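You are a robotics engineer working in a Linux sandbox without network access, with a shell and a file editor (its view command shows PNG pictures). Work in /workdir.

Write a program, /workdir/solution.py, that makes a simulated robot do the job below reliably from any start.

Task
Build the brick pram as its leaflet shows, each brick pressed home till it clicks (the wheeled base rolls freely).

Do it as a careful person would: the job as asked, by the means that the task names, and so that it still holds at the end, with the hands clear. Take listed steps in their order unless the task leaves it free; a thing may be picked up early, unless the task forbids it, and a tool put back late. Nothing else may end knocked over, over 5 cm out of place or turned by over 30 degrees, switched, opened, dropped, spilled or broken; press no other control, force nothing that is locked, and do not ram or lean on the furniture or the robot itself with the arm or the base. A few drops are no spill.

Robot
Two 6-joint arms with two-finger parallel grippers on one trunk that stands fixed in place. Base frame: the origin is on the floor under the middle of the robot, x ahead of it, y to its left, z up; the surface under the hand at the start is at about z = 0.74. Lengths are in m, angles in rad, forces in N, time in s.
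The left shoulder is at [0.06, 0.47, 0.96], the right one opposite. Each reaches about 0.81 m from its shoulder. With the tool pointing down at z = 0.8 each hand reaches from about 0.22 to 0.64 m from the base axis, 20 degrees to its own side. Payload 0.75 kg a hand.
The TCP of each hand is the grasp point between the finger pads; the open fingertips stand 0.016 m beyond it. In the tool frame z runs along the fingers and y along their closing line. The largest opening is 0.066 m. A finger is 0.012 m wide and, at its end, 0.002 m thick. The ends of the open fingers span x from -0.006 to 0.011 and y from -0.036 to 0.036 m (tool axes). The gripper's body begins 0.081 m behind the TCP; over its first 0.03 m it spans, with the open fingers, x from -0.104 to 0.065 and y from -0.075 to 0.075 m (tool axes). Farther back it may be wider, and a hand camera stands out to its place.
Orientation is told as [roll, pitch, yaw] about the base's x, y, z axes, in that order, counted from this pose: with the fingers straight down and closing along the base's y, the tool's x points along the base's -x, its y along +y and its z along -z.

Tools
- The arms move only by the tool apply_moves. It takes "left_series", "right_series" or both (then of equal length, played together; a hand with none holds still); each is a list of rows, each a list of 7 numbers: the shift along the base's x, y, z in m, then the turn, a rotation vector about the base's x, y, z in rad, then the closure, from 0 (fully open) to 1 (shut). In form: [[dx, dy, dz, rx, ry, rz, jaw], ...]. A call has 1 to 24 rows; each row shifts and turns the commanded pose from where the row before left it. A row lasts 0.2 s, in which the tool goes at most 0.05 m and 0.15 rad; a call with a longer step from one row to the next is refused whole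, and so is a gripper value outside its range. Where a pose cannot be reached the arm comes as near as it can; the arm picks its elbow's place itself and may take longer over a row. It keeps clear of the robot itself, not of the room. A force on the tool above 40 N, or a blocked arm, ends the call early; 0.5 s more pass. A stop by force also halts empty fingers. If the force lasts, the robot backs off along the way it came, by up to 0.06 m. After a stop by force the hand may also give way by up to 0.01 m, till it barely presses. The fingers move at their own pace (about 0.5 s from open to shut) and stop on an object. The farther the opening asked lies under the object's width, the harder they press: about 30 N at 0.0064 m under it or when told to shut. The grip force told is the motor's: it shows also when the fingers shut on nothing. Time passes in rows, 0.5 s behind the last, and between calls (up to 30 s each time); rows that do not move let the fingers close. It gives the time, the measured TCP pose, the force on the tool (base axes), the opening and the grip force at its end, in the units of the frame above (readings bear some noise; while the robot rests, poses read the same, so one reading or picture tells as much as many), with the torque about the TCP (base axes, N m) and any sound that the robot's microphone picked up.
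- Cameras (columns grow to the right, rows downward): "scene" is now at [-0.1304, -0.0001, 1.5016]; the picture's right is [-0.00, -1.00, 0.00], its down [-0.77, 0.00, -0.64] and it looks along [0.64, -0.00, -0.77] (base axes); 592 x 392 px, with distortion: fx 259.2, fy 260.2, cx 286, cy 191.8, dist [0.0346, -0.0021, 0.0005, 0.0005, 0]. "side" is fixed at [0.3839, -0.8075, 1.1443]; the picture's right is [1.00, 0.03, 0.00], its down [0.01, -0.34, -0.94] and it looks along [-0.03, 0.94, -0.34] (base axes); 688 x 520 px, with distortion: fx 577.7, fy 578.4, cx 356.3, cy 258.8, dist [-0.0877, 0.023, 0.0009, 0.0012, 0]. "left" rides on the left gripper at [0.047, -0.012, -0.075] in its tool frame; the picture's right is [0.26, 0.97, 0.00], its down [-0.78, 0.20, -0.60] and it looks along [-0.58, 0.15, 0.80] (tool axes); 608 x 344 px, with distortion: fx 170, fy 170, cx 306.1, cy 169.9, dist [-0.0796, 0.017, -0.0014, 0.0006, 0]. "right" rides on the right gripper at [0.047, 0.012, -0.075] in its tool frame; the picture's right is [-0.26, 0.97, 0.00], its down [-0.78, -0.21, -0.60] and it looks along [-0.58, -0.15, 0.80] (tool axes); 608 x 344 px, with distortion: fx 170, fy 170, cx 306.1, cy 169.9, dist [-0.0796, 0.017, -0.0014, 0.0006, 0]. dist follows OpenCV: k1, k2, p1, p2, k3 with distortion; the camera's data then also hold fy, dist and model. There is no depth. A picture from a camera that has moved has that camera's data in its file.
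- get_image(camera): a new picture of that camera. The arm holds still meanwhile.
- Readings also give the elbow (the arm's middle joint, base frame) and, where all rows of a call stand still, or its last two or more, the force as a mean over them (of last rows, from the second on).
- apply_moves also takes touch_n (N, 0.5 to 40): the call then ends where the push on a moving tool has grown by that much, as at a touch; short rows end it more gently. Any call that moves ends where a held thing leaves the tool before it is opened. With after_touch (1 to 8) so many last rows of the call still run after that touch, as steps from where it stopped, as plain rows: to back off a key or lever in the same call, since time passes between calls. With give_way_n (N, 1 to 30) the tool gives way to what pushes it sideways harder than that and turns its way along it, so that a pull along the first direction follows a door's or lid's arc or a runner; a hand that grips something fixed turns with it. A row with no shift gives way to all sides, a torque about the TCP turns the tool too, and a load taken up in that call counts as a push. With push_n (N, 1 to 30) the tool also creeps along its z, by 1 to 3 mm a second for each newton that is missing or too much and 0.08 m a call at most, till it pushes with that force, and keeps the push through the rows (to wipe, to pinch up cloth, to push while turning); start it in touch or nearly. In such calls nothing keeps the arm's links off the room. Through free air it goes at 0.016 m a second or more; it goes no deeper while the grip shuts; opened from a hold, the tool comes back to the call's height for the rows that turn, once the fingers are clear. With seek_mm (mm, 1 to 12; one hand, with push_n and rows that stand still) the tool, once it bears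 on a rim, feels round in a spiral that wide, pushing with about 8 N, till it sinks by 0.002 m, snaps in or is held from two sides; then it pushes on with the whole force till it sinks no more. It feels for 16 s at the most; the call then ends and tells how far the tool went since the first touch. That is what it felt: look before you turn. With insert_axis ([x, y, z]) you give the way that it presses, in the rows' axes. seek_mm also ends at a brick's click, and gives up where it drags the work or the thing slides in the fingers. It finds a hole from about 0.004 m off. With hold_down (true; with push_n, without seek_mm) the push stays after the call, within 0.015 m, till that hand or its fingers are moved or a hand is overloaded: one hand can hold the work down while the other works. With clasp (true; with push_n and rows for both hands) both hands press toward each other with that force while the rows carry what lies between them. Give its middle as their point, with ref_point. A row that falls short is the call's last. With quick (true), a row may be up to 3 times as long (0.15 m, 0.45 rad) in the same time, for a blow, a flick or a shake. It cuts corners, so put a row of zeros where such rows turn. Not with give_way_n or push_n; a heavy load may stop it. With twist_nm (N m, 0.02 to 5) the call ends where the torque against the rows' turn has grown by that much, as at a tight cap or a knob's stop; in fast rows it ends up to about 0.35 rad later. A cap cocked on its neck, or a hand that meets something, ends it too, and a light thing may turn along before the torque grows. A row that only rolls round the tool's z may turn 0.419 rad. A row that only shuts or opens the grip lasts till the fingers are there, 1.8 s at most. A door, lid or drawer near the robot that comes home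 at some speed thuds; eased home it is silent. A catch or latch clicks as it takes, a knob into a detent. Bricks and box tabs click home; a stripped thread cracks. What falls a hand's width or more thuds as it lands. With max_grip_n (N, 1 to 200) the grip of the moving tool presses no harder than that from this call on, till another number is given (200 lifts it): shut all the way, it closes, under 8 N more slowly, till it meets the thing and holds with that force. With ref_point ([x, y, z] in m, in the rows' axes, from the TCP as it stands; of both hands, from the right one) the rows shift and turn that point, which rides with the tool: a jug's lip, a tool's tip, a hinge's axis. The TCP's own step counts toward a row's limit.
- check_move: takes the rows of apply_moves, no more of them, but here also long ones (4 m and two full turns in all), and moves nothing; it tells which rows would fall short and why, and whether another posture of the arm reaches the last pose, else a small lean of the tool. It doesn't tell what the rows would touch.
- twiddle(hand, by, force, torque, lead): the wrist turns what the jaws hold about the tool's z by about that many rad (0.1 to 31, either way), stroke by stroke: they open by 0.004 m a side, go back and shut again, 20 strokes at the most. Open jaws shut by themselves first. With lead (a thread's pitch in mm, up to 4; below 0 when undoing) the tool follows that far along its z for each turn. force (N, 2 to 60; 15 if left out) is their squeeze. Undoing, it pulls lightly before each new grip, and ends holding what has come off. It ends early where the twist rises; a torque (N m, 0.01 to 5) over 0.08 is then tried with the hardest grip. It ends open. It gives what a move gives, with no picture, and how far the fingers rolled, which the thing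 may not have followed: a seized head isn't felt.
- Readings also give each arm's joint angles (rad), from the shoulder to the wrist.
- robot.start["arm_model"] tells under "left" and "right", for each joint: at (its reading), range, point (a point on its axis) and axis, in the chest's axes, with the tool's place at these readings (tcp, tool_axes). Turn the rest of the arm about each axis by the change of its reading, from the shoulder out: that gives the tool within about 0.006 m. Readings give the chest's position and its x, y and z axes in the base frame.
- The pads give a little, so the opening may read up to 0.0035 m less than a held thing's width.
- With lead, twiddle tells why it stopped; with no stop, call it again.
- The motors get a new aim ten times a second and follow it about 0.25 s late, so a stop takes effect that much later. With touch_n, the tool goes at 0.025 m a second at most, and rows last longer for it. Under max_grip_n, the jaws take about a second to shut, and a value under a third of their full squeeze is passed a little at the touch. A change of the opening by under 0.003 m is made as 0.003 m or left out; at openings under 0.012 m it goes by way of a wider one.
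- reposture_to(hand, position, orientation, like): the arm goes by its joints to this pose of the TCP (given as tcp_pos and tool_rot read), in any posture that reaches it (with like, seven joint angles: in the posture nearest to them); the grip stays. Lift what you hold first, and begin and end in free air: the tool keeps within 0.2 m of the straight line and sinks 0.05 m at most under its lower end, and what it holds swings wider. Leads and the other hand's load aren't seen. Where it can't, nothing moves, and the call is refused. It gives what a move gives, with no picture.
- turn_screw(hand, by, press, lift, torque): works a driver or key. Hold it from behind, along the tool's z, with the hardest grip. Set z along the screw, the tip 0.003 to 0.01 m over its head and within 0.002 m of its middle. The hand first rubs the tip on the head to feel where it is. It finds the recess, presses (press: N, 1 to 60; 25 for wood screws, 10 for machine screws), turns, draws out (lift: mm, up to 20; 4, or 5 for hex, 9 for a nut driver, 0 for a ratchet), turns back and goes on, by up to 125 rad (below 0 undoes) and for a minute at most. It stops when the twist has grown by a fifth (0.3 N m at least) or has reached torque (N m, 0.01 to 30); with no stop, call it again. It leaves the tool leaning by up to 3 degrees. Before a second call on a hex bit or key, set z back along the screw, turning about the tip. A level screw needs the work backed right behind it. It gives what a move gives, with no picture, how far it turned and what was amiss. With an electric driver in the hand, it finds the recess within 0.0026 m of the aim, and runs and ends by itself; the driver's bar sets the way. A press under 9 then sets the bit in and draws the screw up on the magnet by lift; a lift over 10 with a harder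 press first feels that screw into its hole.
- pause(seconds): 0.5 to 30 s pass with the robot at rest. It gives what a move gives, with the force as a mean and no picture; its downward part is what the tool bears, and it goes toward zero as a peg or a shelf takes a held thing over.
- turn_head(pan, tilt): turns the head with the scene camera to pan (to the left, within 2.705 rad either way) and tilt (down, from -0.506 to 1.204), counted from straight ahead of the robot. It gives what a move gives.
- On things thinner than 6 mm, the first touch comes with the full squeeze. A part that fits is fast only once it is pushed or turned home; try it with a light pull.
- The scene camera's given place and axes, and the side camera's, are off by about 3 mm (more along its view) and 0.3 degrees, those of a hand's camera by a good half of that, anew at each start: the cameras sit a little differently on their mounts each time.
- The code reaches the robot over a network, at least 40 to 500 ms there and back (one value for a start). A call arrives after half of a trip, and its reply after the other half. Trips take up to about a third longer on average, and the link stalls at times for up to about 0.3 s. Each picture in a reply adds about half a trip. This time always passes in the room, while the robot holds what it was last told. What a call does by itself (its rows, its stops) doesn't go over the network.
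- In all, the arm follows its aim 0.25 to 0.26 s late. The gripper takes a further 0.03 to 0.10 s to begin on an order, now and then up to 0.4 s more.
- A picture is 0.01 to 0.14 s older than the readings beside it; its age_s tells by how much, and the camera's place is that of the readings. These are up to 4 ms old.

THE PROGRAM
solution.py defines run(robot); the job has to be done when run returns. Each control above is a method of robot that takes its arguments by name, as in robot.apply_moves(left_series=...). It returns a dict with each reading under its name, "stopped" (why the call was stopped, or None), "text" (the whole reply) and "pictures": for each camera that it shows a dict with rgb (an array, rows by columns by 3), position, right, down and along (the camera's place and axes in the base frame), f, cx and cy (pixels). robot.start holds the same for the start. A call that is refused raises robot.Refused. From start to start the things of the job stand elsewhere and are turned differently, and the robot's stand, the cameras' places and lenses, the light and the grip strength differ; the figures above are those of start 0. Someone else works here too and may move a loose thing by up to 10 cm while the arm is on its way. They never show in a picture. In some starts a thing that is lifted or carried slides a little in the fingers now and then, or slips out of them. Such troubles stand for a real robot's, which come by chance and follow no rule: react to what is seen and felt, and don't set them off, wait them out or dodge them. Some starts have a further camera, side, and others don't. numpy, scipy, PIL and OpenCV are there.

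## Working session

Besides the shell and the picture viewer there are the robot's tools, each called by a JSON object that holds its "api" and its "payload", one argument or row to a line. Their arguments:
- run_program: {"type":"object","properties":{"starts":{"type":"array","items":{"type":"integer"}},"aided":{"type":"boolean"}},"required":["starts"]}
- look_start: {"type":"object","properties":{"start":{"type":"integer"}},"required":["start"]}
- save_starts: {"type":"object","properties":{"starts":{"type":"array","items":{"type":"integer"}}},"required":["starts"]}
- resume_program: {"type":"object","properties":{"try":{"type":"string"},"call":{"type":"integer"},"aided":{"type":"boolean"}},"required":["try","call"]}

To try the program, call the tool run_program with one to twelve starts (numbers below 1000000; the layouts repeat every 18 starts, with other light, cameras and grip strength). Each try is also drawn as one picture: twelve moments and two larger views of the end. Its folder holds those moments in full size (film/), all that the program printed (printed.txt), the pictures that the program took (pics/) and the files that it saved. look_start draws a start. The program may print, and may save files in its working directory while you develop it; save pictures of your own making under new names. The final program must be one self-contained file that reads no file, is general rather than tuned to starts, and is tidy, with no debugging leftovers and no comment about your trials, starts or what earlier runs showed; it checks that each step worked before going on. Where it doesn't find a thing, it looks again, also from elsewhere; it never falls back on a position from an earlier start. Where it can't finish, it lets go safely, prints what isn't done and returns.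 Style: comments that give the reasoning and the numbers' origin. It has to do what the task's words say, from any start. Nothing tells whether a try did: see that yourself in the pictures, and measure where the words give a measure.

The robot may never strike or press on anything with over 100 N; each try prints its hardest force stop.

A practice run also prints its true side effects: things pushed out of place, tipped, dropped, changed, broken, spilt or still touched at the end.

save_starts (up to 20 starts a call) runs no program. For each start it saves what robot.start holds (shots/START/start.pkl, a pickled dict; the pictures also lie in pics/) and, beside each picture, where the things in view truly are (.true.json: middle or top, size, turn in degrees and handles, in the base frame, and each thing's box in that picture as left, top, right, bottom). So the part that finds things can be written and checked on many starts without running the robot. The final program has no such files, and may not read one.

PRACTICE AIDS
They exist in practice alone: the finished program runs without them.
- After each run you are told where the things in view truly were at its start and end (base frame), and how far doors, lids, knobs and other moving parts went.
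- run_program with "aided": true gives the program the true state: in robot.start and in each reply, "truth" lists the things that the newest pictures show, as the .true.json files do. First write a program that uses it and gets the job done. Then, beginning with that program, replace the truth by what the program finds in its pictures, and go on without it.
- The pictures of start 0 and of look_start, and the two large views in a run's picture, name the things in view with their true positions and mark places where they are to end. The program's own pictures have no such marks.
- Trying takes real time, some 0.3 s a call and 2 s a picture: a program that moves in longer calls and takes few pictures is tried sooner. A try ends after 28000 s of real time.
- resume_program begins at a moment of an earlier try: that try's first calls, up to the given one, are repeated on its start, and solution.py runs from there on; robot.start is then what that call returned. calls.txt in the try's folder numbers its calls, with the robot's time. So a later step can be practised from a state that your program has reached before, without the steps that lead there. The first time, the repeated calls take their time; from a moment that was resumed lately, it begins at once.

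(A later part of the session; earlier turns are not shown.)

```bash
cd /workdir; cat src/h_skills.py
```

```text
# ---------------------------------------------------------------------------------------------
# Picking up and putting down
# ---------------------------------------------------------------------------------------------

CARRY_HEIGHT = 0.04     # over the loose bricks, yet so low that one that slips stays near


def tolerance(x, y, z, *angles):
    """From millimetres and degrees."""
    return np.r_[np.array([x, y, z]) * MM, np.array(angles) * DEG]


def find_again(view, shapes, T, radii=(0.035,), guesses=()):
    """The pose of a known thing, with one of these shapes, within a few centimetres of T or near
    one of the further guesses."""
    fits, yaws = [], np.arange(-15, 16, 5) * DEG
    for shape in shapes:
        for guess in [spot(view, shape, T, yaws, radius).pose for radius in radii] + [T, *guesses]:
            seen = locate(view, shape, guess, spread(6 * MM, 4 * DEG))
            fits.append((support(view, shape, seen), shape, seen))
    found, shape, seen = max(fits, key=lambda fit: (fit[0] - 0.3).sum())
    if found.mean() < 0.4:
        raise Setback("it is not where it was")
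    return count_studs(view, shape, seen)


def identify(view, item, kinds, level, slant):
    """From afar, bricks of one colour look alike and a fallen one like an upright one.  From
    close by, the colour suggests what lies there and the edges decide, as gloss can wash a
    colour out.  Gives the kind, its pose as seen and the level pose that it was sought from."""
    foot, guesses = pose(p=(*item.middle()[:2], level)), []
    for kind in dict.fromkeys(kinds):
        for rest in rests(kind):
            span = 360 // len(symmetries(kind)) if abs(rest[2, 2]) > 0.9 else 360
            for first in range(0, span, 90):
                yaws = np.arange(first, min(span, first + 90), 15) * DEG
                guesses.append((kind, spot(view, SHAPES[kind], foot @ rest, yaws, 0.03)))
    least = max(0.6 * max(sighting.score for _, sighting in guesses), 20)
    guesses = [(kind, spot(view, SHAPES[kind], rough.pose, np.arange(-9, 10, 3) * DEG, 0.006).pose)
               for kind, rough in guesses if rough.score > least]
    shifts = [0] if guesses else [0, -0.012, 0.012]
    guesses += [(item.kind, moved(item.pose, (x, y, 0))) for x in shifts for y in shifts]
    fits = []
    for kind, guess in guesses:
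        try:
            seen = count_studs(view, SHAPES[kind],
                               locate(view, SHAPES[kind], guess, spread(6 * MM, slant)))
            found = support(view, SHAPES[kind], seen)
            colour = spot(view, SHAPES[kind], seen, [0], MM)
        except Setback:
            continue
        if found.mean() > 0.52 - 0.25 * min(colour.fill + 0.4, 0):
            likely = 1 if guess[2, 2] > 0.9 else 0.4       # few bricks have fallen over
            fits.append((likely * (found - 0.6).sum() + 0.02 * colour.score, kind, seen, guess))
    return max(fits, key=lambda fit: fit[0])[1:] if fits else None


class Approach:
    """Guides the empty hand to the planned grip on a thing."""

    def __init__(self, table, plan, shape, T):
        self.table, self.hand, self.grip = table, plan.hand, plan.grip
        self.shape, self.pose, self.up = shape, T, T[2, :3]
        # A brick on the board's edge or loose on the pram may lie aslant, and then tells nothing
        # of where down is.
        sides = [table.inside_board(corner) for corner in apply(T, shape.corners())]
        self.riding = plan.item is not table.pram and plan.item.riding
        self.level = (min(sides) > 3 * MM or max(sides) < -3 * MM) and not self.riding
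        # A level frame between the fingertips: x toward the camera, y along the closing line.
        self.tips = pose(turn(Y * -self.grip.tilt) @ np.diag([1, -1, -1]), TIP)

    def goal(self, height=0.0):
        return self.pose @ self.grip.tool @ self.tips @ pose(p=Z * height)

    def go(self, height, pace=0.012):
        self.hand.travel(self.goal(height) @ inverse(self.tips), pace=pace)

    def sight(self, height, again=True):
        """For Hand.line_up.  The thing may have been nudged sideways, but it lies as it did."""
        if again:
            view, guess = self.hand.look(), levelled(self.pose, self.up)
            seen = locate(view, self.shape, guess, spread(2.5 * MM, 2.5 * DEG))
            self.pose = self.hand.register(seen, guess, level=False, axes=Z)
            if support(view, self.shape, self.pose).mean() < 0.4:
                raise Setback("it is no longer where it was")
        return self.goal(height), self.tips

    def come_near(self):
        """Goes to 3 cm over the thing."""
        hand = self.hand
        if hand.closure:
            hand.open_to(FULL_OPENING)
        near = self.goal(self.grip.entry + 0.03) @ inverse(self.tips)
        path = [moved(near, Z * 0.05), near]
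        if hand.stretch(path[0]) > 0.595:
            path[0][:3, 3] -= 0.03 * unit(hand.kinematics.wrist(near) * (1, 1, 0))
        hand.travel(*path)

    def settle(self):
        """Goes to just over the studs."""
        above = self.grip.entry + STUD_HEIGHT + 4 * MM
        self.go(above)
        self.sight(above)
        if not self.hand.line_up(lambda again: self.sight(above, again), 0,
                                 tolerance(2.3, 1.7, 2.3, 2, 2.3, 2.3), 4):
            raise Setback("the hand does not settle over it")


class Pickup(Approach):
    """Takes a loose brick or the pram."""

    def __init__(self, table, plan):
        self.item, self.is_pram = plan.item, plan.item is table.pram
        thing = (table.pram, table.pram_pose) if self.is_pram else (plan.item.shape, plan.item.pose)
        super().__init__(table, plan, *thing)

    def run(self):
        hand, grip = self.hand, self.grip
        self.table.rider = None     # if this fails, the pram has to be reviewed anew
        self.come_near()
        known = self.is_pram or self.item.inspected
        seen = find_again(hand.look(), [self.shape], self.pose) if known else self.inspect()
        self.pose = hand.register(seen, self.pose, self.level)
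        self.up = self.pose[2, :3]
        self.settle()
        if grip.opening < FULL_OPENING:
            hand.open_to(grip.opening)
        else:
            self.thread()
        self.go(0, pace=0.004)
        self.sight(0)
        depth = 0.65 if grip.entry < 6 * MM else 1.1
        if not hand.line_up(lambda again: self.sight(0, again), 0,
                            tolerance(1.6, 2.3, depth, 2, 2.3, 3), 4):
            raise Setback("the fingers do not get down beside it")
        miss, _ = hand.miss(self.goal(), self.tips)
        hand.open_to(0)
        if abs(hand.width + MM - grip.width) > 3 * MM:      # the pads give by about 1 mm
            raise Setback("the fingers did not close on it")
        # The pads have centred it and set it square to their closing line.
        hand.held = nudged(self.tips, -miss * (1, 0, 1, 0, 1, 0)) @ inverse(self.tips) \
            @ inverse(grip.tool)
        hand.docked = self.riding

    def inspect(self):
        """Looks whether the brick is what and where the survey took it to be, if need be from
        farther aside, where gloss does not wash it out.  Gives its pose."""
        hand, item = self.hand, self.item
        kinds = [slot.kind for slot in self.table.missing() if slot.kind.colour == item.kind.colour]
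        for aside in (0, 0.03, 0.03):
            tool = moved(hand.tool, unit(hand.tool[:3, 0] * (1, 1, 0)) * aside)
            if aside and self.table.is_clear(self.grip, tool @ inverse(self.grip.tool), item, 0.01):
                hand.travel(tool)
            fit = identify(hand.look(), item, kinds, self.table.level(item.middle()),
                           (4 if self.level else 7) * DEG)
            if fit:
                break
        else:
            self.table.phantoms.append(item)
            raise Setback("it is not where it was")
        kind, seen, resting = fit
        seen, resting = min(((seen @ same, resting @ same) for same in symmetries(kind)),
                            key=lambda pair: -np.trace(pair[0][:3, :3].T @ item.pose[:3, :3]))
        as_planned = kind == item.kind and np.linalg.norm(offset(item.pose, seen)[3:]) < 30 * DEG
        found = Item(kind, resting, inspected=True)
        found.pose = moved(resting, (item.middle() - found.middle()) * (1, 1, 0))
        self.table.items[self.table.items.index(item)] = self.item = found
        if not as_planned:
            raise Setback(f"from close by it is a {kind.name} that lies otherwise")
        self.pose = found.pose
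        return seen

    def thread(self):
        """Across four studs the open fingers have only 1.2 mm to spare on each side."""
        inside, drop = self.grip.entry - 2 * MM, 6 * MM
        for _ in range(6):
            self.hand.line_up(lambda again: self.sight(inside, again), drop,
                              tolerance(1.6, 0.45, 1.2, 1, 2, 1.4), 4)
            miss, _ = self.hand.miss(self.goal(inside), self.tips)
            self.hand.sink(self.goal(), self.tips, miss[2] + 1.5 * MM)
            miss, _ = self.hand.miss(*self.sight(inside))
            if miss[2] < 0.8 * MM and abs(miss[1]) < 1.8 * MM:
                return
            self.go(inside + drop)
            self.sight(inside)
        raise Setback("the fingers do not get over its ends")


def check_hold(hand, grip):
    if hand.width < grip.width - 4 * MM:
        hand.held = None
        raise Setback("it slipped out of the fingers")


def let_go(hand, opening):
    hand.ease()
    hand.open_to(opening)
    hand.held, hand.docked = None, False
    hand.rise(0.03)


def lift_off(hand):
    """Raises what has been gripped to the height for carrying, or off the pram."""
    hand.rise(max(BOARD_Z + CARRY_HEIGHT + 0.012 - hand.tool[2, 3], 0.025))
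    hand.docked = False


def lower(hand, grip):
    """Lowers the held thing till it stands, by feel, as that height is known only roughly."""
    for _ in range(20):
        check_hold(hand, grip)
        height = hand.tool[2, 3]
        hand.travel(moved(hand.tool, Z * -4 * MM), pace=0.003)
        if hand.tool[2, 3] > height - 1.3 * MM:
            break


def put_down(hand, grip, goal):
    lift_off(hand)
    tool = goal @ inverse(hand.held)
    here = hand.tool
    height = max(here[2, 3], tool[2, 3] + CARRY_HEIGHT)
    hand.travel(moved(here, Z * (height - here[2, 3])), moved(tool, Z * (height - tool[2, 3])),
                pace=0.025)
    hand.travel(moved(tool, Z * 10 * MM), pace=0.012)
    lower(hand, grip)
    let_go(hand, grip.opening)


# ---------------------------------------------------------------------------------------------
# Fitting a brick
# ---------------------------------------------------------------------------------------------

# Studs enter a brick only within about 0.65 mm of the right place; it then drops by 0.9 mm.
CATCH, DROP = 0.65 * MM, 0.9 * MM
LANDING = 0.55 * MM     # the scatter of a brick's place as it is set down
ERRORS = np.linspace(-1.5, 1.5, 61) * MM    # that the camera may make along the pram


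def catches(error):
    """The chance that the studs catch a brick that is so far off."""
    return 0.8 * np.exp(-(error / CATCH) ** 4)


def bell(value, width):
    return np.exp(-0.5 * (value / width) ** 2)


class Fitting:
    """Takes the held brick to its slot and presses it home."""

    def __init__(self, table, plan):
        self.table, self.hand, self.grip, self.slot = table, plan.hand, plan.grip, plan.slot
        self.shape, self.gripped = SHAPES[plan.slot.kind], plan.hand.held
        self.pram_pose, self.pram_support = table.pram_pose, 0.7
        # Turns the brick's frame so that it has the pram's axes when the brick is in place.
        self.square = pose(plan.goal[:3, :3].T @ table.pram_pose[:3, :3])
        # The camera's error, as measured on bricks that had gone home: it is larger when it looks
        # along the pram, and the edge of a neighbour draws that of the brick.
        self.usual_error = (0.5 * self.slot.abuts - 0.35 * self.slot.tips_pram) * MM
        self.likelihoods = bell(ERRORS - self.usual_error,
                                (0.4 if self.slot.closing[1] else 0.3) * MM)
        self.clicks, self.pops = plan.hand.clicks, plan.hand.pops
        # The brick is set down on the side away from any neighbour and slid across the pram, by
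        # this much more than the camera says.
        self.side = np.sign(self.slot.pose[1, 3]) or 1
        self.doubt = (1.8 if self.slot.slim else 1.0) * MM
        # Heights are seen up to 1.3 mm off, so they are judged against those seen on the studs.
        self.heights, self.hand_on_studs = [], plan.hand.read_pose[2, 3]

    @property
    def on_studs(self):
        return np.median(self.heights or [STUD_HEIGHT])

    def seat(self, height=0.0):
        return self.pram_pose @ pose(p=self.slot.pose[:3, 3] + Z * height)

    def carried(self):
        return self.hand.held @ self.square

    def gap(self):
        return offset(self.seat(), self.hand.tool @ self.carried())

    def clicked(self):
        return self.hand.clicks > self.clicks

    def sunk(self):
        gap = self.gap()
        return np.linalg.norm(gap[:2]) < 2.5 * MM \
            and -2.5 * MM < gap[2] < max(STUD_HEIGHT / 2, self.on_studs - 2.6 * MM)

    def see_brick(self, view):
        """Each fit starts from the pose in which the brick was gripped, or the small errors of
        fit upon fit would add up.  A brick that has slid in the fingers is sought afresh."""
        hand, shape = self.hand, self.shape
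        view.screens = [(self.table.pram, self.pram_pose, 0)]
        guess = hand.tool @ self.gripped
        seen = locate(view, shape, guess, spread(1.5 * MM, 2.5 * DEG))
        if np.linalg.norm(offset(guess, seen)[:3]) > 2.5 * MM \
                or support(view, shape, seen).mean() < 0.5:
            seen = max(seen, locate(view, shape, seen, spread(4 * MM, 6 * DEG)),
                       key=lambda T: support(view, shape, T).mean())
            self.gripped = inverse(hand.tool) @ seen
        hand.held = inverse(hand.tool) @ seen
        view.screens = [(shape, seen, 0.7 * MM)]
        return seen

    def tipped(self):
        """The poses of a pram that has tipped under the brick, or hangs from it by its handle."""
        angles = (-8, 8, 16, 24) if self.hand.docked and self.slot.overhangs else ()
        return [self.hand.tool @ self.carried() @ pose(turn(Y * angle * DEG))
                @ pose(p=-self.slot.pose[:3, 3] - Z * STUD_HEIGHT) for angle in angles]

    def look(self):
        """Measures brick and pram.  Gives whether the pram stands on its four wheels, as a brick
        that touches it may tip it or lift it, or None if it is not found then."""
        hand, pram = self.hand, self.table.pram
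        check_hold(hand, self.grip)
        try:
            view = hand.look()
            self.see_brick(view)
            seen = locate(view, pram, self.pram_pose, spread(2.5 * MM, 2 * DEG))
< truncated lines 323-324 >
...le.pram_pose, (0.03, 0.07), self.tipped())
            self.pram_support = max(support(view, pram, seen).mean(), 0.6)
        except Setback:
            if hand.docked:
                return None
            raise
        self.table.pram_pose = levelled(seen)
        self.table.pram_pose[2, 3] = BOARD_Z + DECK_HEIGHT
        self.pram_pose = seen if hand.docked else hand.register(seen, self.table.pram_pose, axes=Z)
        return self.pram_pose[2, 2] > np.cos(3 * DEG)

    def run(self):
        self.table.doubtful = self.slot
        if self.hand.docked and not self.come_free():   # it was gripped on the pram
            return self.leave()
        self.come_near()
        self.come_down()
        for _ in range(14):
            if self.table.wheel_margin() < WHEEL_MARGIN \
                    or self.hand.stretch(self.hand.tool) > LONGEST_STRETCH + 0.008:
                raise Setback("the pram has rolled too far")
            if not self.line_up():
                continue
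            if self.touch() and self.slide() and self.press() or not self.come_free():
                return self.leave()
        raise Misfit("the brick does not go onto its studs")

    def come_near(self):
        """Carries the brick low as far as it can, then over the pram, and finds that."""
        hand, pram = self.hand, self.table.pram
        lift_off(hand)
        check_hold(hand, self.grip)
        view = hand.look()
        hand.held = inverse(hand.tool) @ count_studs(view, self.shape, self.see_brick(view))
        self.gripped = hand.held
        height = max(pram.corners()[:, 2].max() - self.slot.pose[2, 3], 0) + 24 * MM
        over = self.seat(height) @ inverse(self.carried())
        away = (hand.tool[:3, 3] - over[:3, 3]) * (1, 1, 0)
        path = [moved(over, unit(away) * min(0.1, np.linalg.norm(away))), over]
        if np.linalg.norm(away) > 0.18:
            path.insert(0, moved(over, unit(away) * 0.16 + Z * (hand.tool[2, 3] - over[2, 3])))
        hand.travel(*path, pace=0.03)
        check_hold(hand, self.grip)
        view = hand.look()
        view.blind = np.maximum(view.blind, view.silhouette(self.shape, self.see_brick(view)))
        self.pram_pose = hand.register(find_again(view, [pram], self.pram_pose), self.pram_pose)

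    def sight(self, place):
        """For Hand.line_up, toward a place that is given from the seat."""
        def sight(again):
            if again:
                self.look()
            return nudged(self.seat(), place), self.carried()
        return sight

    def come_down(self):
        """To just over the neighbours, then past them to just over the studs."""
        berth = self.slot.berth
        for height, aside in ((BRICK + 11 * MM if berth.any() else 17 * MM, 2.1 * MM),
                              (10 * MM, 0.9 * MM)):
            place = np.r_[berth * (aside + self.doubt), height, 0, 0, 0]
            self.hand.travel(nudged(self.seat(), place) @ inverse(self.carried()), pace=0.008)
            self.look()
            if not self.hand.line_up(self.sight(place), 0, tolerance(1.4, 1.4, 3, 1.7, 1.7, 2), 4):
                raise Setback("the brick does not settle over its place")

    def waist(self):
        """How the brick moves over the pram as the waist turns."""
        return self.hand.response(self.seat(), self.carried())[:, WAIST]

    def swing(self):
        """The turn of the waist that takes a brick 3 mm toward the neighbour that guides it.  The
        pram rolls back from it, and that leaves the brick two seams off, which the studs catch."""
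        return 3 * MM / self.waist()[0] if self.slot.abuts else 0.0

    def line_up(self):
        """Along x the brick has to be right before it touches, since the pram then rolls along
        with it; the aim is the place with the best chance after the tries so far."""
        slot, waist = self.slot, self.waist()
        ahead = ERRORS[np.argmax(bell(ERRORS[:, None] - ERRORS, LANDING) @ self.likelihoods)]
        aside = self.side * (self.doubt + 0.9 * MM)
        # Its top leans away from a neighbour that it slides toward, so as not to meet it early.
        place = np.array([ahead, aside, STUD_HEIGHT, -slot.berth[1] * 1.5 * DEG, 0,
                          aside * waist[5] / waist[1]])
        # A turn may put the outermost studs off by 0.25 mm sideways and by 0.35 mm in height.
        span = (slot.extent - 0.99) * PITCH / 2
        limits = tolerance(0.45, 0.9, 1.5, 1, 1, 5)
        limits[3:] = np.minimum(limits[3:], MM * np.r_[0.35 / span[::-1], 0.25 / span.max()])
        if slot.abuts:
            place -= self.swing() * waist
            place[0], place[4], limits[0] = -0.8 * MM, 0.5 * DEG, 0.8 * MM
        return self.hand.line_up(self.sight(place), 3.4 * MM, limits, 4)

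    def set_down(self, swing=0.0):
        """Lowers the brick till it bears lightly.  Gives whether the pram stays level."""
        hand, load = self.hand, 1.5 if self.slot.overhangs else 2.5
        clearance = max(0, hand.read_pose[2, 3] - self.hand_on_studs)
        hand.docked, self.clicks = True, hand.clicks
        hand.sink(self.seat(), self.carried(), clearance - 0.8 * MM, swing)
        hand.bear(load)
        return self.look()

    def touch(self):
        """Gives whether the brick has come to rest on its studs, with a chance to be caught."""
        self.hand_on_studs = self.hand.read_pose[2, 3] - (self.gap()[2] - self.on_studs)
        level, gap = self.set_down(self.swing()), self.gap()
        if level and gap[2] < -3 * MM:
            self.hand.docked = False
            raise Misfit("there is nothing under the brick")
        if gap[2] > STUD_HEIGHT + (1.8 if self.slot.berth.any() else 4) * MM:   # on a neighbour
            self.likelihoods *= 1 - catches(gap[0] - ERRORS)
            return False
        chance = catches(gap[0] - ERRORS) @ self.likelihoods / self.likelihoods.sum()
        return level and (chance > 0.1 or gap[2] < self.on_studs - DROP
                          or self.slot.abuts and gap[0] > 0)

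    def slide(self):
        """Slides the brick across the studs, which the waist does at a constant height.  Gives
        whether it dropped in or stuck there."""
        hand, side, waist = self.hand, self.side, self.waist()[1]
        first = gap = self.gap()
        if self.heights and abs(gap[1]) < self.doubt and gap[2] < self.on_studs - DROP:
            return True
        edge = hand.edges()[int(side * waist > 0), WAIST]
        slack, strain = (hand.angles - hand.aim)[WAIST] + edge, 0.0
        # The arm bends by 3 or 4 mm before a brick begins to slide.
        while strain < 6 * MM and side * gap[1] > 0.2 * MM - self.doubt:
            if abs(gap[1]) > self.doubt or strain > 0:
                self.heights.append(gap[2])
            step = np.clip(side * gap[1] + self.doubt, MM, 1.8 * MM)
            hand.urge(WAIST, slack - side * step / waist)
            if not self.look():
                return False
            last, gap = gap, self.gap()
            slack, strain = 0, strain + step - side * (last[1] - gap[1])
            if abs(gap[1]) < self.doubt and gap[2] < first[2] - 0.6 * DROP:
                return True
        if abs(gap[1]) < self.doubt and strain >= 6 * MM:
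            return True
        self.likelihoods *= 1 - catches((first[0] + gap[0]) / 2 - ERRORS)
        return False

    def lift(self):
        """Raises the brick a little.  Gives whether it came free; if the studs have entered, the
        pram comes along."""
        hand = self.hand
        start = max(hand.read_pose[2, 3], self.hand_on_studs - 2 * MM)
        hand.move([hand.slack_aim(1)], pace=0.012)
        for wanted in (2 * MM, 4 * MM, 6 * MM, 8 * MM):
            for _ in range(12):
                if hand.read_pose[2, 3] < start + wanted:
                    hand.urge(SHOULDER, -0.004)
            level, gap = self.look(), self.gap()
            if level and gap[2] > self.on_studs + 1.8 * MM or np.abs(gap[:2]).max() > PITCH / 2:
                hand.docked = False
                return True
            if wanted > 5 * MM and gap[2] < self.on_studs:
                break
        if level is None:       # a pram that hung on the brick would have stayed in view
            hand.docked = False
            raise Setback("the pram has rolled away")
        return False

    def press(self):
        """Presses harder step by step till the click, short of the robot's stop at 40 N; a stud
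        takes up to 4.5 N.  Gives whether the brick went down.  The long bricks of the handle are
        only pressed so far that they stay on.  The pads begin to slide at about 29 N, so over the
        wheels the click is left to the review."""
        hand, start, slot = self.hand, self.hand.read_pose, self.slot
        if slot.tips_pram:
            hand.push(start, 3)
            return self.look() and abs(self.gap()[0] - self.usual_error) < CATCH \
                and -2.5 * MM < self.gap()[2] < self.on_studs - 0.7 * DROP
        hardest = min(40, 12 + 4.5 * slot.studs)
        for load in (3, 5.5, 5.5) if slot.overhangs else np.linspace(4 + slot.studs, hardest, 6):
            if hand.push(start, load) or not self.look() or hand.force > 33 \
                    or self.sunk() and (self.clicked() or slot.over_wheels):
                break
        return self.sunk()

    def come_free(self):
        """Lifts the brick for another try.  One that is stuck on its studs is pressed instead."""
        for _ in range(2):
            if self.lift():
                return True
            self.set_down()
            if np.linalg.norm(self.gap()[:2]) < 2.5 * MM:
                self.press()
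                break
        return False

    def leave(self):
        """The brick is left for review if no click was heard, as happens between two calls, or
        if anything was heard coming loose."""
        hand, grip = self.hand, self.grip
        sunk = self.sunk()
        # Beside the pink plate the fingertips stand between studs and have little room.
        let_go(hand, grip.width + 3.5 * MM if self.slot.kind == PINK_PLATE else grip.opening)
        if sunk and self.clicked() and hand.pops == self.pops and not self.slot.tips_pram:
            self.table.fill(self.slot)


class Review(Approach):
    """Looks after a brick that may have been left on the pram without a click.  If it is in its
    slot, the fingertips press it home from above, where they cannot slip along it."""

    def __init__(self, table, plan):
        self.slot = plan.slot
        super().__init__(table, plan, table.pram_shapes()[1], table.pram_pose)
        # From the hood to the handle the closing line slopes, but the hand still goes down.
        self.tips = inverse(self.grip.tool) @ levelled(self.grip.tool @ self.tips)

    def find_brick(self):
        """The brick's pose in its slot's frame, or None if it is not near there."""
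        table, kind, view = self.table, self.slot.kind, self.hand.look()
        self.pose = self.hand.register(find_again(view, table.pram_shapes(), self.pose), self.pose)
        view.pose = self.hand.tool @ self.hand.mount
        seat = self.pose @ self.slot.pose

        def explains(brick):
            """The bricks beneath have like edges, so it must lie clear of them, and the pram must
            look more like one with it."""
            place = offset(seat, brick)
            if place[2] < -2 * MM and np.linalg.norm(place[:2]) < PITCH / 2:
                return False
            view.screens = []
            shapes = pram_shape(table.built, (kind, inverse(self.pose) @ brick)), table.pram
            with_it, without = ((support(view, shape, self.pose) - 0.6).sum() for shape in shapes)
            view.screens = [(table.pram, self.pose, 0)]
            return with_it > without and support(view, SHAPES[kind], brick).mean() > 0.55

        view.screens, raised = [(table.pram, self.pose, 0)], moved(seat, Z * 2 * MM)
        brick = locate(view, SHAPES[kind], raised, tolerance(0.5, 0.5, 2.5, 1, 1, 1))
        if explains(brick):
            return inverse(seat) @ brick
        # It may lie aslant with one side on the studs, or anywhere near.  Edges alone would be
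        # found too easily then, so it has to show its colour too.
        fits = [locate(view, SHAPES[kind], nudged(seat, tolerance(0, 0, 4, 0, lean, 0)),
                       spread(3 * MM, 8 * DEG)) for lean in (-15, 15)]
        fit = identify(view, Item(kind, raised), [kind], seat[2, 3] + STUD_HEIGHT, 4 * DEG)
        fits = [brick for brick in fits + ([fit[1]] if fit else [])
                if explains(brick) and spot(view, SHAPES[kind], brick, [0], MM).fill > 0]
        return inverse(seat) @ fits[0] if fits else None

    def in_slot(self, brick):
        return brick is not None and brick[2, 2] > np.cos(8 * DEG) \
            and np.linalg.norm(brick[:2, 3]) < 1.5 * MM

    def run(self):
        table, hand = self.table, self.hand
        self.come_near()
        brick, clicks, pops = self.find_brick(), hand.clicks, hand.pops
        if self.in_slot(brick):
            self.press()
            brick = self.find_brick()
        # A brick whose click went unheard is flush and stays silent now.  A round one is seen up
        # to 1.6 mm too high, but cannot have stopped half way.
        flush = STUD_HEIGHT / (1.8 if hand.clicks > clicks or self.slot.studs == 1 else 2.5)
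        if brick is None:
            table.doubtful = None
            raise Setback("it is not on the pram")
        if not self.in_slot(brick) or brick[2, 3] > flush:
            table.rider = self.slot.pose @ brick
        elif hand.pops == pops:
            table.fill(self.slot)

    def press(self):
        """The last push on a big brick is quick enough to get past the robot's stop at 40 N, and
        ends at 50 N.  The handle gets every push, as a click there may be a lower brick's.  If the
        hand sinks by more than a stud's height, the pram is giving way."""
        hand, slot = self.hand, self.slot
        hand.open_to(self.grip.width)
        self.settle()
        limits = tolerance(1.2, 1, 1.5, 0.45, 2.3, 1.5) if slot.overhangs \
            else tolerance(0.8, 0.9, 1.5, 2.3, 2.3, 3)
        if not hand.line_up(lambda again: self.sight(0, again), 7 * MM, limits, 5):
            raise Setback("the fingertips do not settle over it")
        hand.sink(self.goal(), self.tips, 3 * MM)
        hand.bear(2 if slot.overhangs else 3)
        start, clicks = hand.read_pose, hand.clicks
        forces = (10, 17, 24, 30, 50)[:1 + slot.studs // 2]
        if slot.overhangs:
            forces = (4, 6.5, 8.5, 14, 20, 27)[:2 + slot.studs]
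        for force in forces:
            if hand.push(start, force, 0.003 if force < 40 else 0.012) \
                    or start[2, 3] - hand.read_pose[2, 3] > STUD_HEIGHT + 2.5 * MM \
                    or hand.clicks > clicks and not slot.overhangs:
                break
        hand.ease()
        hand.rise(0.03)
        hand.open_to(FULL_OPENING)
```

```bash
cd /workdir; cat src/a_head.py src/b_shapes.py
```

```text
"""Builds the brick pram of the leaflet, brick by brick, in the leaflet's order.

For each brick the scene camera surveys the table, an arm and a grip are chosen that suit both
the brick and its place, and the hand camera guides the pick and the setting down.  The arms are
too soft to be trusted to a millimetre, so all fine work goes by the pose of the held brick
against the pram, both measured in one picture.  Then the brick is pressed till it clicks.

Units are m, rad and N.  Poses are 4 x 4 matrices, small changes of pose are 6-vectors (shift,
rotation vector).
"""
import itertools
from collections import namedtuple

import cv2
import numpy as np
from scipy.ndimage import gaussian_filter1d
from scipy.optimize import linear_sum_assignment
from scipy.spatial import ConvexHull, KDTree
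from scipy.spatial.transform import Rotation

MM = 0.001
DEG = np.pi / 180
X, Y, Z = np.eye(3)


class Setback(Exception):
    """A step did not work out; the robot tidies up, looks again and plans anew."""


class Misfit(Setback):
    """A setback that may be due to the brick beneath."""


# ---------------------------------------------------------------------------------------------
# Poses
# ---------------------------------------------------------------------------------------------

def turn(vector):
    return cv2.Rodrigues(np.asarray(vector, float))[0]


def rotvec(R):
    return Rotation.from_matrix(R).as_rotvec()


def pose(R=np.eye(3), p=(0, 0, 0)):
    T = np.eye(4)
    T[:3, :3], T[:3, 3] = R, p
    return T


def inverse(T):
    return pose(T[:3, :3].T, -T[:3, :3].T @ T[:3, 3])


def apply(T, points):
    return points @ T[:3, :3].T + T[:3, 3]


def nudged(T, change):
    """T after a change that is given in its own axes."""
    return T @ pose(turn(change[3:]), change[:3])


def offset(A, B):
    """The change that takes A to B, in A's axes."""
    D = inverse(A) @ B
    return np.r_[D[:3, 3], rotvec(D[:3, :3])]


def moved(T, shift=(0, 0, 0), yaw=0.0):
    """T shifted along the base's axes and turned about the vertical through its origin."""
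    return pose(turn(Z * yaw) @ T[:3, :3], T[:3, 3] + shift)


def levelled(T, up=Z):
    """T tilted so that its direction up is vertical."""
    return pose(turn(np.cross(T[:3, :3] @ up, Z)) @ T[:3, :3], T[:3, 3])


def spread(shift, angle):
    return np.array([shift] * 3 + [angle] * 3)


def unit(v):
    return v / np.linalg.norm(v)


def ramp(value, low, high):
    return np.clip((value - low) / (high - low), 0, 1)


# ---------------------------------------------------------------------------------------------
# The bricks and the leaflet.  All sizes were measured on the set, in close pictures.
# A brick's frame lies in the middle of its underside, x across it and y along it.  The pram's
# frame lies in the middle of the base's deck, x from the hood to the handle.
# ---------------------------------------------------------------------------------------------

PITCH, BRICK, PLATE = 16 * MM, 19.2 * MM, 6.4 * MM
SEAM = 0.26 * MM                        # a brick's side stands this far inside the stud grid
STUD_RADIUS, STUD_BORE, STUD_HEIGHT = 4.69 * MM, 2.56 * MM, 4.13 * MM
ROUND_RADIUS, SLOPE_LIP = 7.62 * MM, 6.2 * MM
DECK_HEIGHT, DECK_THICKNESS = 32 * MM, 9.96 * MM
WHEEL_AT = np.array([32.9, 33.9, -17.9]) * MM       # middle of a wheel's inner face
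WHEEL_RADIUS, WHEEL_WIDTH = 13.7 * MM, 12.2 * MM

Kind = namedtuple("Kind", "name colour across along height form")
BASE = Kind("wheeled base", "dark", 6, 4, DECK_THICKNESS, "base")
WHITE_2X4 = Kind("white 2x4", "white", 2, 4, BRICK, "box")
BLUE_2X4 = Kind("blue 2x4", "blue", 2, 4, BRICK, "box")
PINK_PLATE = Kind("pink 2x2 plate", "pink", 2, 2, PLATE, "box")
WHITE_2X2 = Kind("white 2x2", "white", 2, 2, BRICK, "box")
BLUE_1X4 = Kind("blue 1x4", "blue", 1, 4, BRICK, "box")
RED_2X4 = Kind("red 2x4", "red", 2, 4, BRICK, "box")
RED_SLOPE = Kind("red slope", "red", 2, 4, BRICK, "slope")
YELLOW_ROUND = Kind("yellow round", "yellow", 1, 1, BRICK, "round")
YELLOW_1X4 = Kind("yellow 1x4", "yellow", 1, 4, BRICK, "box")
BLACK_PLATE = Kind("black 1x4 plate", "dark", 1, 4, PLATE, "box")


class Slot:
    """A brick's place on the pram.

    row, column: of its middle, in studs from the hood's right corner; layer: bricks under it.
    closing: the pram's axis along which the fingers close, so that they miss the neighbours.
    berth: the side (x, y) to keep to on the way down, away from those neighbours.
    abuts: the neighbour toward the handle is tall enough to guide the brick.
    studs: how many enter it, if not all that could.
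    """

    def __init__(self, step, kind, row, column, layer, yaw, closing, berth=(0, 0), abuts=False,
                 studs=None):
        self.step, self.kind, self.closing, self.berth = step, kind, closing, np.array(berth)
        self.abuts, self.studs = abuts, studs or kind.across * kind.along
        self.pose = pose(turn(Z * yaw * DEG),
                         ((row - 2.5) * PITCH, (column - 1.5) * PITCH, layer * BRICK))
        self.extent = np.abs(self.pose[:2, :2]) @ (kind.across, kind.along)     # in studs
        # A brick that is one stud wide between the fingers shows little of how it leans there.
        self.slim = self.extent @ (1 - closing[:2]) < 1.5
        # The handle stands beyond the rear axle, where a push of 5 to 11 N tips the pram and
        # shoots it off.  A gripped round brick holds it level; the long ones hold too weakly.
        self.overhangs = self.pose[0, 3] > WHEEL_AT[0]
        self.tips_pram = self.overhangs and self.studs > 1
        # Pads that slid down this brick would jam between it and the wheels.
        self.over_wheels = layer == 0 and closing[1] and row != 2.5

    def __str__(self):
        return f"{self.kind.name} of step {self.step}"


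# The leaflet; its step 1 is the bare base.  The slots of one line may be filled in either order.
# A step is built from the handle's end, so no brick goes down between two others, and a hand
# that leans toward the robot leans away from the neighbour.  Where there is room the fingers
# close along x: then the pram cannot tip about the pads.
LEAFLET = [
    [Slot(2, BLUE_2X4, 4.5, 1.5, 0, 0, X)],
    [Slot(2, WHITE_2X4, 2.5, 1.5, 0, 0, Y, (-1, 0), abuts=True)],
    [Slot(2, BLUE_2X4, 0.5, 1.5, 0, 0, Y, (-1, 0), abuts=True)],
    [Slot(3, PINK_PLATE, 4.5, 1.5, 1, 0, X)],
    [Slot(3, WHITE_2X2, 2.5, 1.5, 1, 0, Y, (-1, 0))],
    [Slot(4, BLUE_1X4, 3.5, 0, 1, 90, X, (0, -1)), Slot(4, BLUE_1X4, 3.5, 3, 1, 90, X, (0, 1))],
    [Slot(5, RED_2X4, 0.5, 1.5, 1, 0, Y, (-1, 0), abuts=True)],
    [Slot(6, RED_2X4, 0.5, 1.5, 2, 0, X)],
    [Slot(7, RED_SLOPE, 0.5, 1.5, 3, 180, Y)],
    [Slot(8, YELLOW_ROUND, 5, 0, 2, 0, X), Slot(8, YELLOW_ROUND, 5, 3, 2, 0, X)],
    [Slot(9, YELLOW_1X4, 5, 1.5, 3, 0, X, studs=2)],
    [Slot(10, BLACK_PLATE, 5, 1.5, 4, 0, X)],
]
HOOD_STUD = np.array([-1.5 * PITCH, 0, 4 * BRICK + STUD_HEIGHT])    # amid the slope's stud tops

LINE, STUD_RIM, STUD_HOLE, CURVE = range(4)         # sorts of edge


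def half_size(kind):
    if kind.form == "round":
        return np.array([ROUND_RADIUS, ROUND_RADIUS, kind.height / 2])
    return np.array([kind.across * PITCH / 2 - SEAM, kind.along * PITCH / 2 - SEAM,
                     kind.height / 2])


class Shape:
    """Bricks as prisms and cylinders: their edges, what they hide and the room they take."""

    def __init__(self, parts=()):
        self.lines = []         # (end, end)
        self.prisms = []        # the planes of each, pointing outward
        self.cylinders = []     # (foot, axis, radius, length, is a stud)
        self.patches = []       # (colour, corners) of each convex piece
        studs = [stud for kind, T in parts for stud in self._add(kind, T)]
        if studs:
            feet, axes = np.array(studs).transpose(1, 0, 2)
            bare = self.distance(feet + axes * STUD_HEIGHT / 2) > 0
            self.cylinders += [(foot, axis, STUD_RADIUS, STUD_HEIGHT, True)
                               for foot, axis in zip(feet[bare], axes[bare])]

    def _add(self, kind, T):
        """Adds a part's body and gives its studs."""
        a, b, _ = half_size(kind)
        h = kind.height
        if kind.form == "base":
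            for side in itertools.product((-1, 1), (-1, 1), (1,)):
                self._add_cylinder(kind.colour, apply(T, WHEEL_AT * side), T[:3, 1] * side[1],
                                   WHEEL_RADIUS, WHEEL_WIDTH)
            T = T @ pose(p=-Z * h)
        if kind.form == "round":
            self._add_cylinder(kind.colour, T[:3, 3], T[:3, 2], a, h)
        else:
            top = [(a, SLOPE_LIP), (0, h)] if kind.form == "slope" else [(a, h)]
            profile = [(-a, 0), (a, 0), *top, (-a, h)]
            near, far = (apply(T, np.array([(x, y, z) for x, z in profile])) for y in (-b, b))
            for i in range(len(profile)):
                self.lines += [(near[i - 1], near[i]), (far[i - 1], far[i]), (near[i], far[i])]
            corners = np.vstack([near, far])
            self.prisms.append(np.unique(ConvexHull(corners).equations.round(7), axis=0))
            self.patches.append((kind.colour, corners))
        rows = np.arange(1 if kind.form == "slope" else kind.across) - (kind.across - 1) / 2
        columns = np.arange(kind.along) - (kind.along - 1) / 2
        return [(apply(T, np.array([i * PITCH, j * PITCH, h])), T[:3, 2])
                for i in rows for j in columns]

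    def _add_cylinder(self, colour, foot, axis, radius, length):
        self.cylinders.append((foot, axis, radius, length, False))
        u = unit(np.cross(axis, X + 2 * Y + 3 * Z))
        angles = np.arange(12)[:, None] * 30 * DEG
        rim = foot + radius * (np.cos(angles) * u + np.sin(angles) * np.cross(axis, u))
        self.patches.append((colour, np.vstack([rim, rim + axis * length])))

    def _cylinder_arrays(self):
        return [np.array([c[i] for c in self.cylinders]) for i in range(4)]

    def corners(self):
        return np.vstack([corners for _, corners in self.patches])

    def distance(self, points):
        """How far each point is outside the shape at least; below 0 inside."""
        gaps = [(points @ planes[:, :3].T + planes[:, 3]).max(1) for planes in self.prisms]
        if self.cylinders:
            foot, axis, radius, length = self._cylinder_arrays()
            arm = points[:, None] - foot
            along = (arm * axis).sum(2)
            across = np.sqrt(np.maximum((arm * arm).sum(2) - along ** 2, 0))
            gaps.append(np.maximum(across - radius, np.maximum(-along, along - length)).min(1))
        return np.min(gaps, axis=0)

    def hides(self, eye, points, margin=0.0):
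        """Which points the shape covers, grown by margin.  It counts as a hair smaller, to spare
        its own edges."""
        hair, start = 0.05 * MM - margin, 0.3 * MM
        ray = eye - points
        ray /= np.linalg.norm(ray, axis=1)[:, None]
        hidden = np.zeros(len(points), bool)
        for planes in self.prisms:
            slope = ray @ planes[:, :3].T + 1e-9
            t = -(points @ planes[:, :3].T + planes[:, 3] + hair) / slope
            enter = np.maximum(np.where(slope < 0, t, -1).max(1), start)
            hidden |= np.where(slope > 0, t, 1).min(1) > enter
        if self.cylinders:
            foot, axis, radius, length = self._cylinder_arrays()
            arm = points[:, None] - foot
            along, slope = (arm * axis).sum(2), ray @ axis.T + 1e-9
            a = 1 - slope ** 2 + 1e-8
            b = np.einsum("nkj,nj->nk", arm, ray) - along * slope
            c = (arm * arm).sum(2) - along ** 2 - (radius - hair - 0.05 * MM) ** 2
            root = np.sqrt(np.maximum(b * b - a * c, 0))
            ends = np.sort([(hair - along) / slope, (length - hair - along) / slope], axis=0)
            enter = np.maximum(np.maximum((-b - root) / a, ends[0]), start)
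            hidden |= (np.minimum((-b + root) / a, ends[1]) > enter).any(1)
        return hidden

    def edges(self, eye, spacing):
        """Points on the edges seen from eye: place, tangent, number of their stretch, sort."""
        pieces = []

        def add(points, tangents, sort, per_stretch):
            n = len(points)
            first = pieces[-1][2][-1] + 1 if pieces else 0
            stretch = first + np.arange(n) * max(1, round(n / per_stretch)) // n
            pieces.append((points, np.broadcast_to(tangents, (n, 3)), stretch, np.full(n, sort)))

        def add_line(a, b, sort):
            n = max(1, int(np.linalg.norm(b - a) / spacing) - 1)
            add(a + (b - a) * np.arange(1, n + 1)[:, None] / (n + 1), unit(b - a), sort, 6)

        def add_ring(middle, u, v, radius, sort, per_stretch):
            n = max(10, int(2 * np.pi * radius / spacing))
            angles = (np.arange(n)[:, None] + 0.5) * 2 * np.pi / n
            cos, sin = np.cos(angles), np.sin(angles)
            add(middle + radius * (cos * u + sin * v), cos * v - sin * u, sort, per_stretch)

        for a, b in self.lines:
            add_line(a, b, LINE)
        for foot, axis, radius, length, is_stud in self.cylinders:
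            sideways = eye - foot - axis * (axis @ (eye - foot))
            u, ratio = unit(sideways), radius / np.linalg.norm(sideways)
            v, top = np.cross(axis, u), foot + axis * length
            if is_stud:
                add_ring(top, u, v, radius, STUD_RIM, 99)
                add_ring(top, u, v, STUD_BORE, STUD_HOLE, 99)
                continue
            add_ring(foot, u, v, radius, CURVE, 4)
            add_ring(top, u, v, radius, CURVE, 4)
            for side in (-1, 1) if ratio < 1 else ():
                flank = radius * (u * ratio + side * v * np.sqrt(1 - ratio ** 2))
                add_line(foot + flank, top + flank, CURVE)
        points, tangents, stretches, sorts = map(np.concatenate, zip(*pieces))
        seen = ~self.hides(eye, points)
        return points[seen], tangents[seen], stretches[seen], sorts[seen]


SHAPES = {slot.kind: Shape([(slot.kind, np.eye(4))]) for line in LEAFLET for slot in line}


def pram_shape(slots, *others):
    return Shape([(BASE, np.eye(4)), *((slot.kind, slot.pose) for slot in slots), *others])


def symmetries(kind):
    """The turns about its z after which a brick looks the same (a round one: some of them)."""
    count = {"slope": 1, "round": 12}.get(kind.form, 4 if kind.across == kind.along else 2)
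    return [pose(turn(Z * 2 * np.pi * i / count)) for i in range(count)]


def rests(kind):
    """The ways a brick can lie, the upright one first, with its middle over the origin."""
    turns = [0 * X, -90 * Y] + ([] if kind.form == "round" else [180 * X])
    if kind.along > kind.across:
        turns += [90 * X, -90 * X] if kind.form == "slope" else [90 * X]
    poses = []
    for vector in turns:
        R = turn(vector * DEG)
        on_studs = STUD_HEIGHT if R[2, 2] < -0.5 else 0
        height = np.abs(R[2]) @ half_size(kind) + on_studs
        poses.append(pose(R, Z * height - R[:, 2] * kind.height / 2))
    return poses


# ---------------------------------------------------------------------------------------------
# The gripper, in the tool's frame.  The task gives the body's size; the fingers were measured
# in the hand cameras' pictures at several openings.
# ---------------------------------------------------------------------------------------------

FULL_OPENING = 66 * MM
TIP = np.array([3.5, 0, 15.7]) * MM     # midway between the fingertips
TIP_HALF_WIDTH, TIP_THICKNESS = 4.8 * MM, 2.2 * MM
TOOL_DOWN = np.diag([-1.0, 1.0, -1.0])  # the tool's axes at roll = pitch = yaw = 0


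def finger_section(opening, side, height):
    """The corners of a finger, which is a wedge, at a height over its tip: the camera's side
    inside and outside, then the far side inside and outside."""
    inner, outer = opening / 2 + 0.1 * height, opening / 2 + TIP_THICKNESS + 0.42 * height
    near, far = TIP[0] + TIP_HALF_WIDTH + 0.2 * height, TIP[0] - TIP_HALF_WIDTH - 0.36 * height
    return np.array([(x, side * y, TIP[2] - height) for x in (near, far) for y in (inner, outer)])


def finger_knuckle(opening, side):
    """The corners of the bulge at the finger's root, next to the camera."""
    return np.array([(x * MM, side * (opening / 2 + y * MM), z * MM) for y in (3.5, 27)
                     for x, z in ((19, -40), (28, -44), (33, -52), (33, -64), (-28, -58))])


def finger_outline(opening):
    """The three edges of each fingertip that stand out against the table."""
    shape = Shape()
    for side in (-1, 1):
        tip, up = finger_section(opening, side, 0), finger_section(opening, side, 27 * MM)
        shape.lines += [(tip[0], tip[2]), (tip[1], up[1]), (tip[2], up[2])]
    return shape


def gripper_points(opening):
    points = []
    for side, height in itertools.product((-1, 1), (0, 3, 6, 10, 15, 21, 28, 36, 46, 58, 72)):
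        corners = finger_section(opening, side, height * MM)
        points += [corners[:2] + t * (corners[2:] - corners[:2]) for t in (0, 0.25, 0.5, 0.75, 1)]
    for xs, z in (((-45, -20, 0, 20, 45, 65), -81), ((-104, -85, -65), -109)):
        points.append(np.array([(x, y, z) for x in xs for y in range(-75, 76, 25)]) * MM)
    return np.vstack(points)
```

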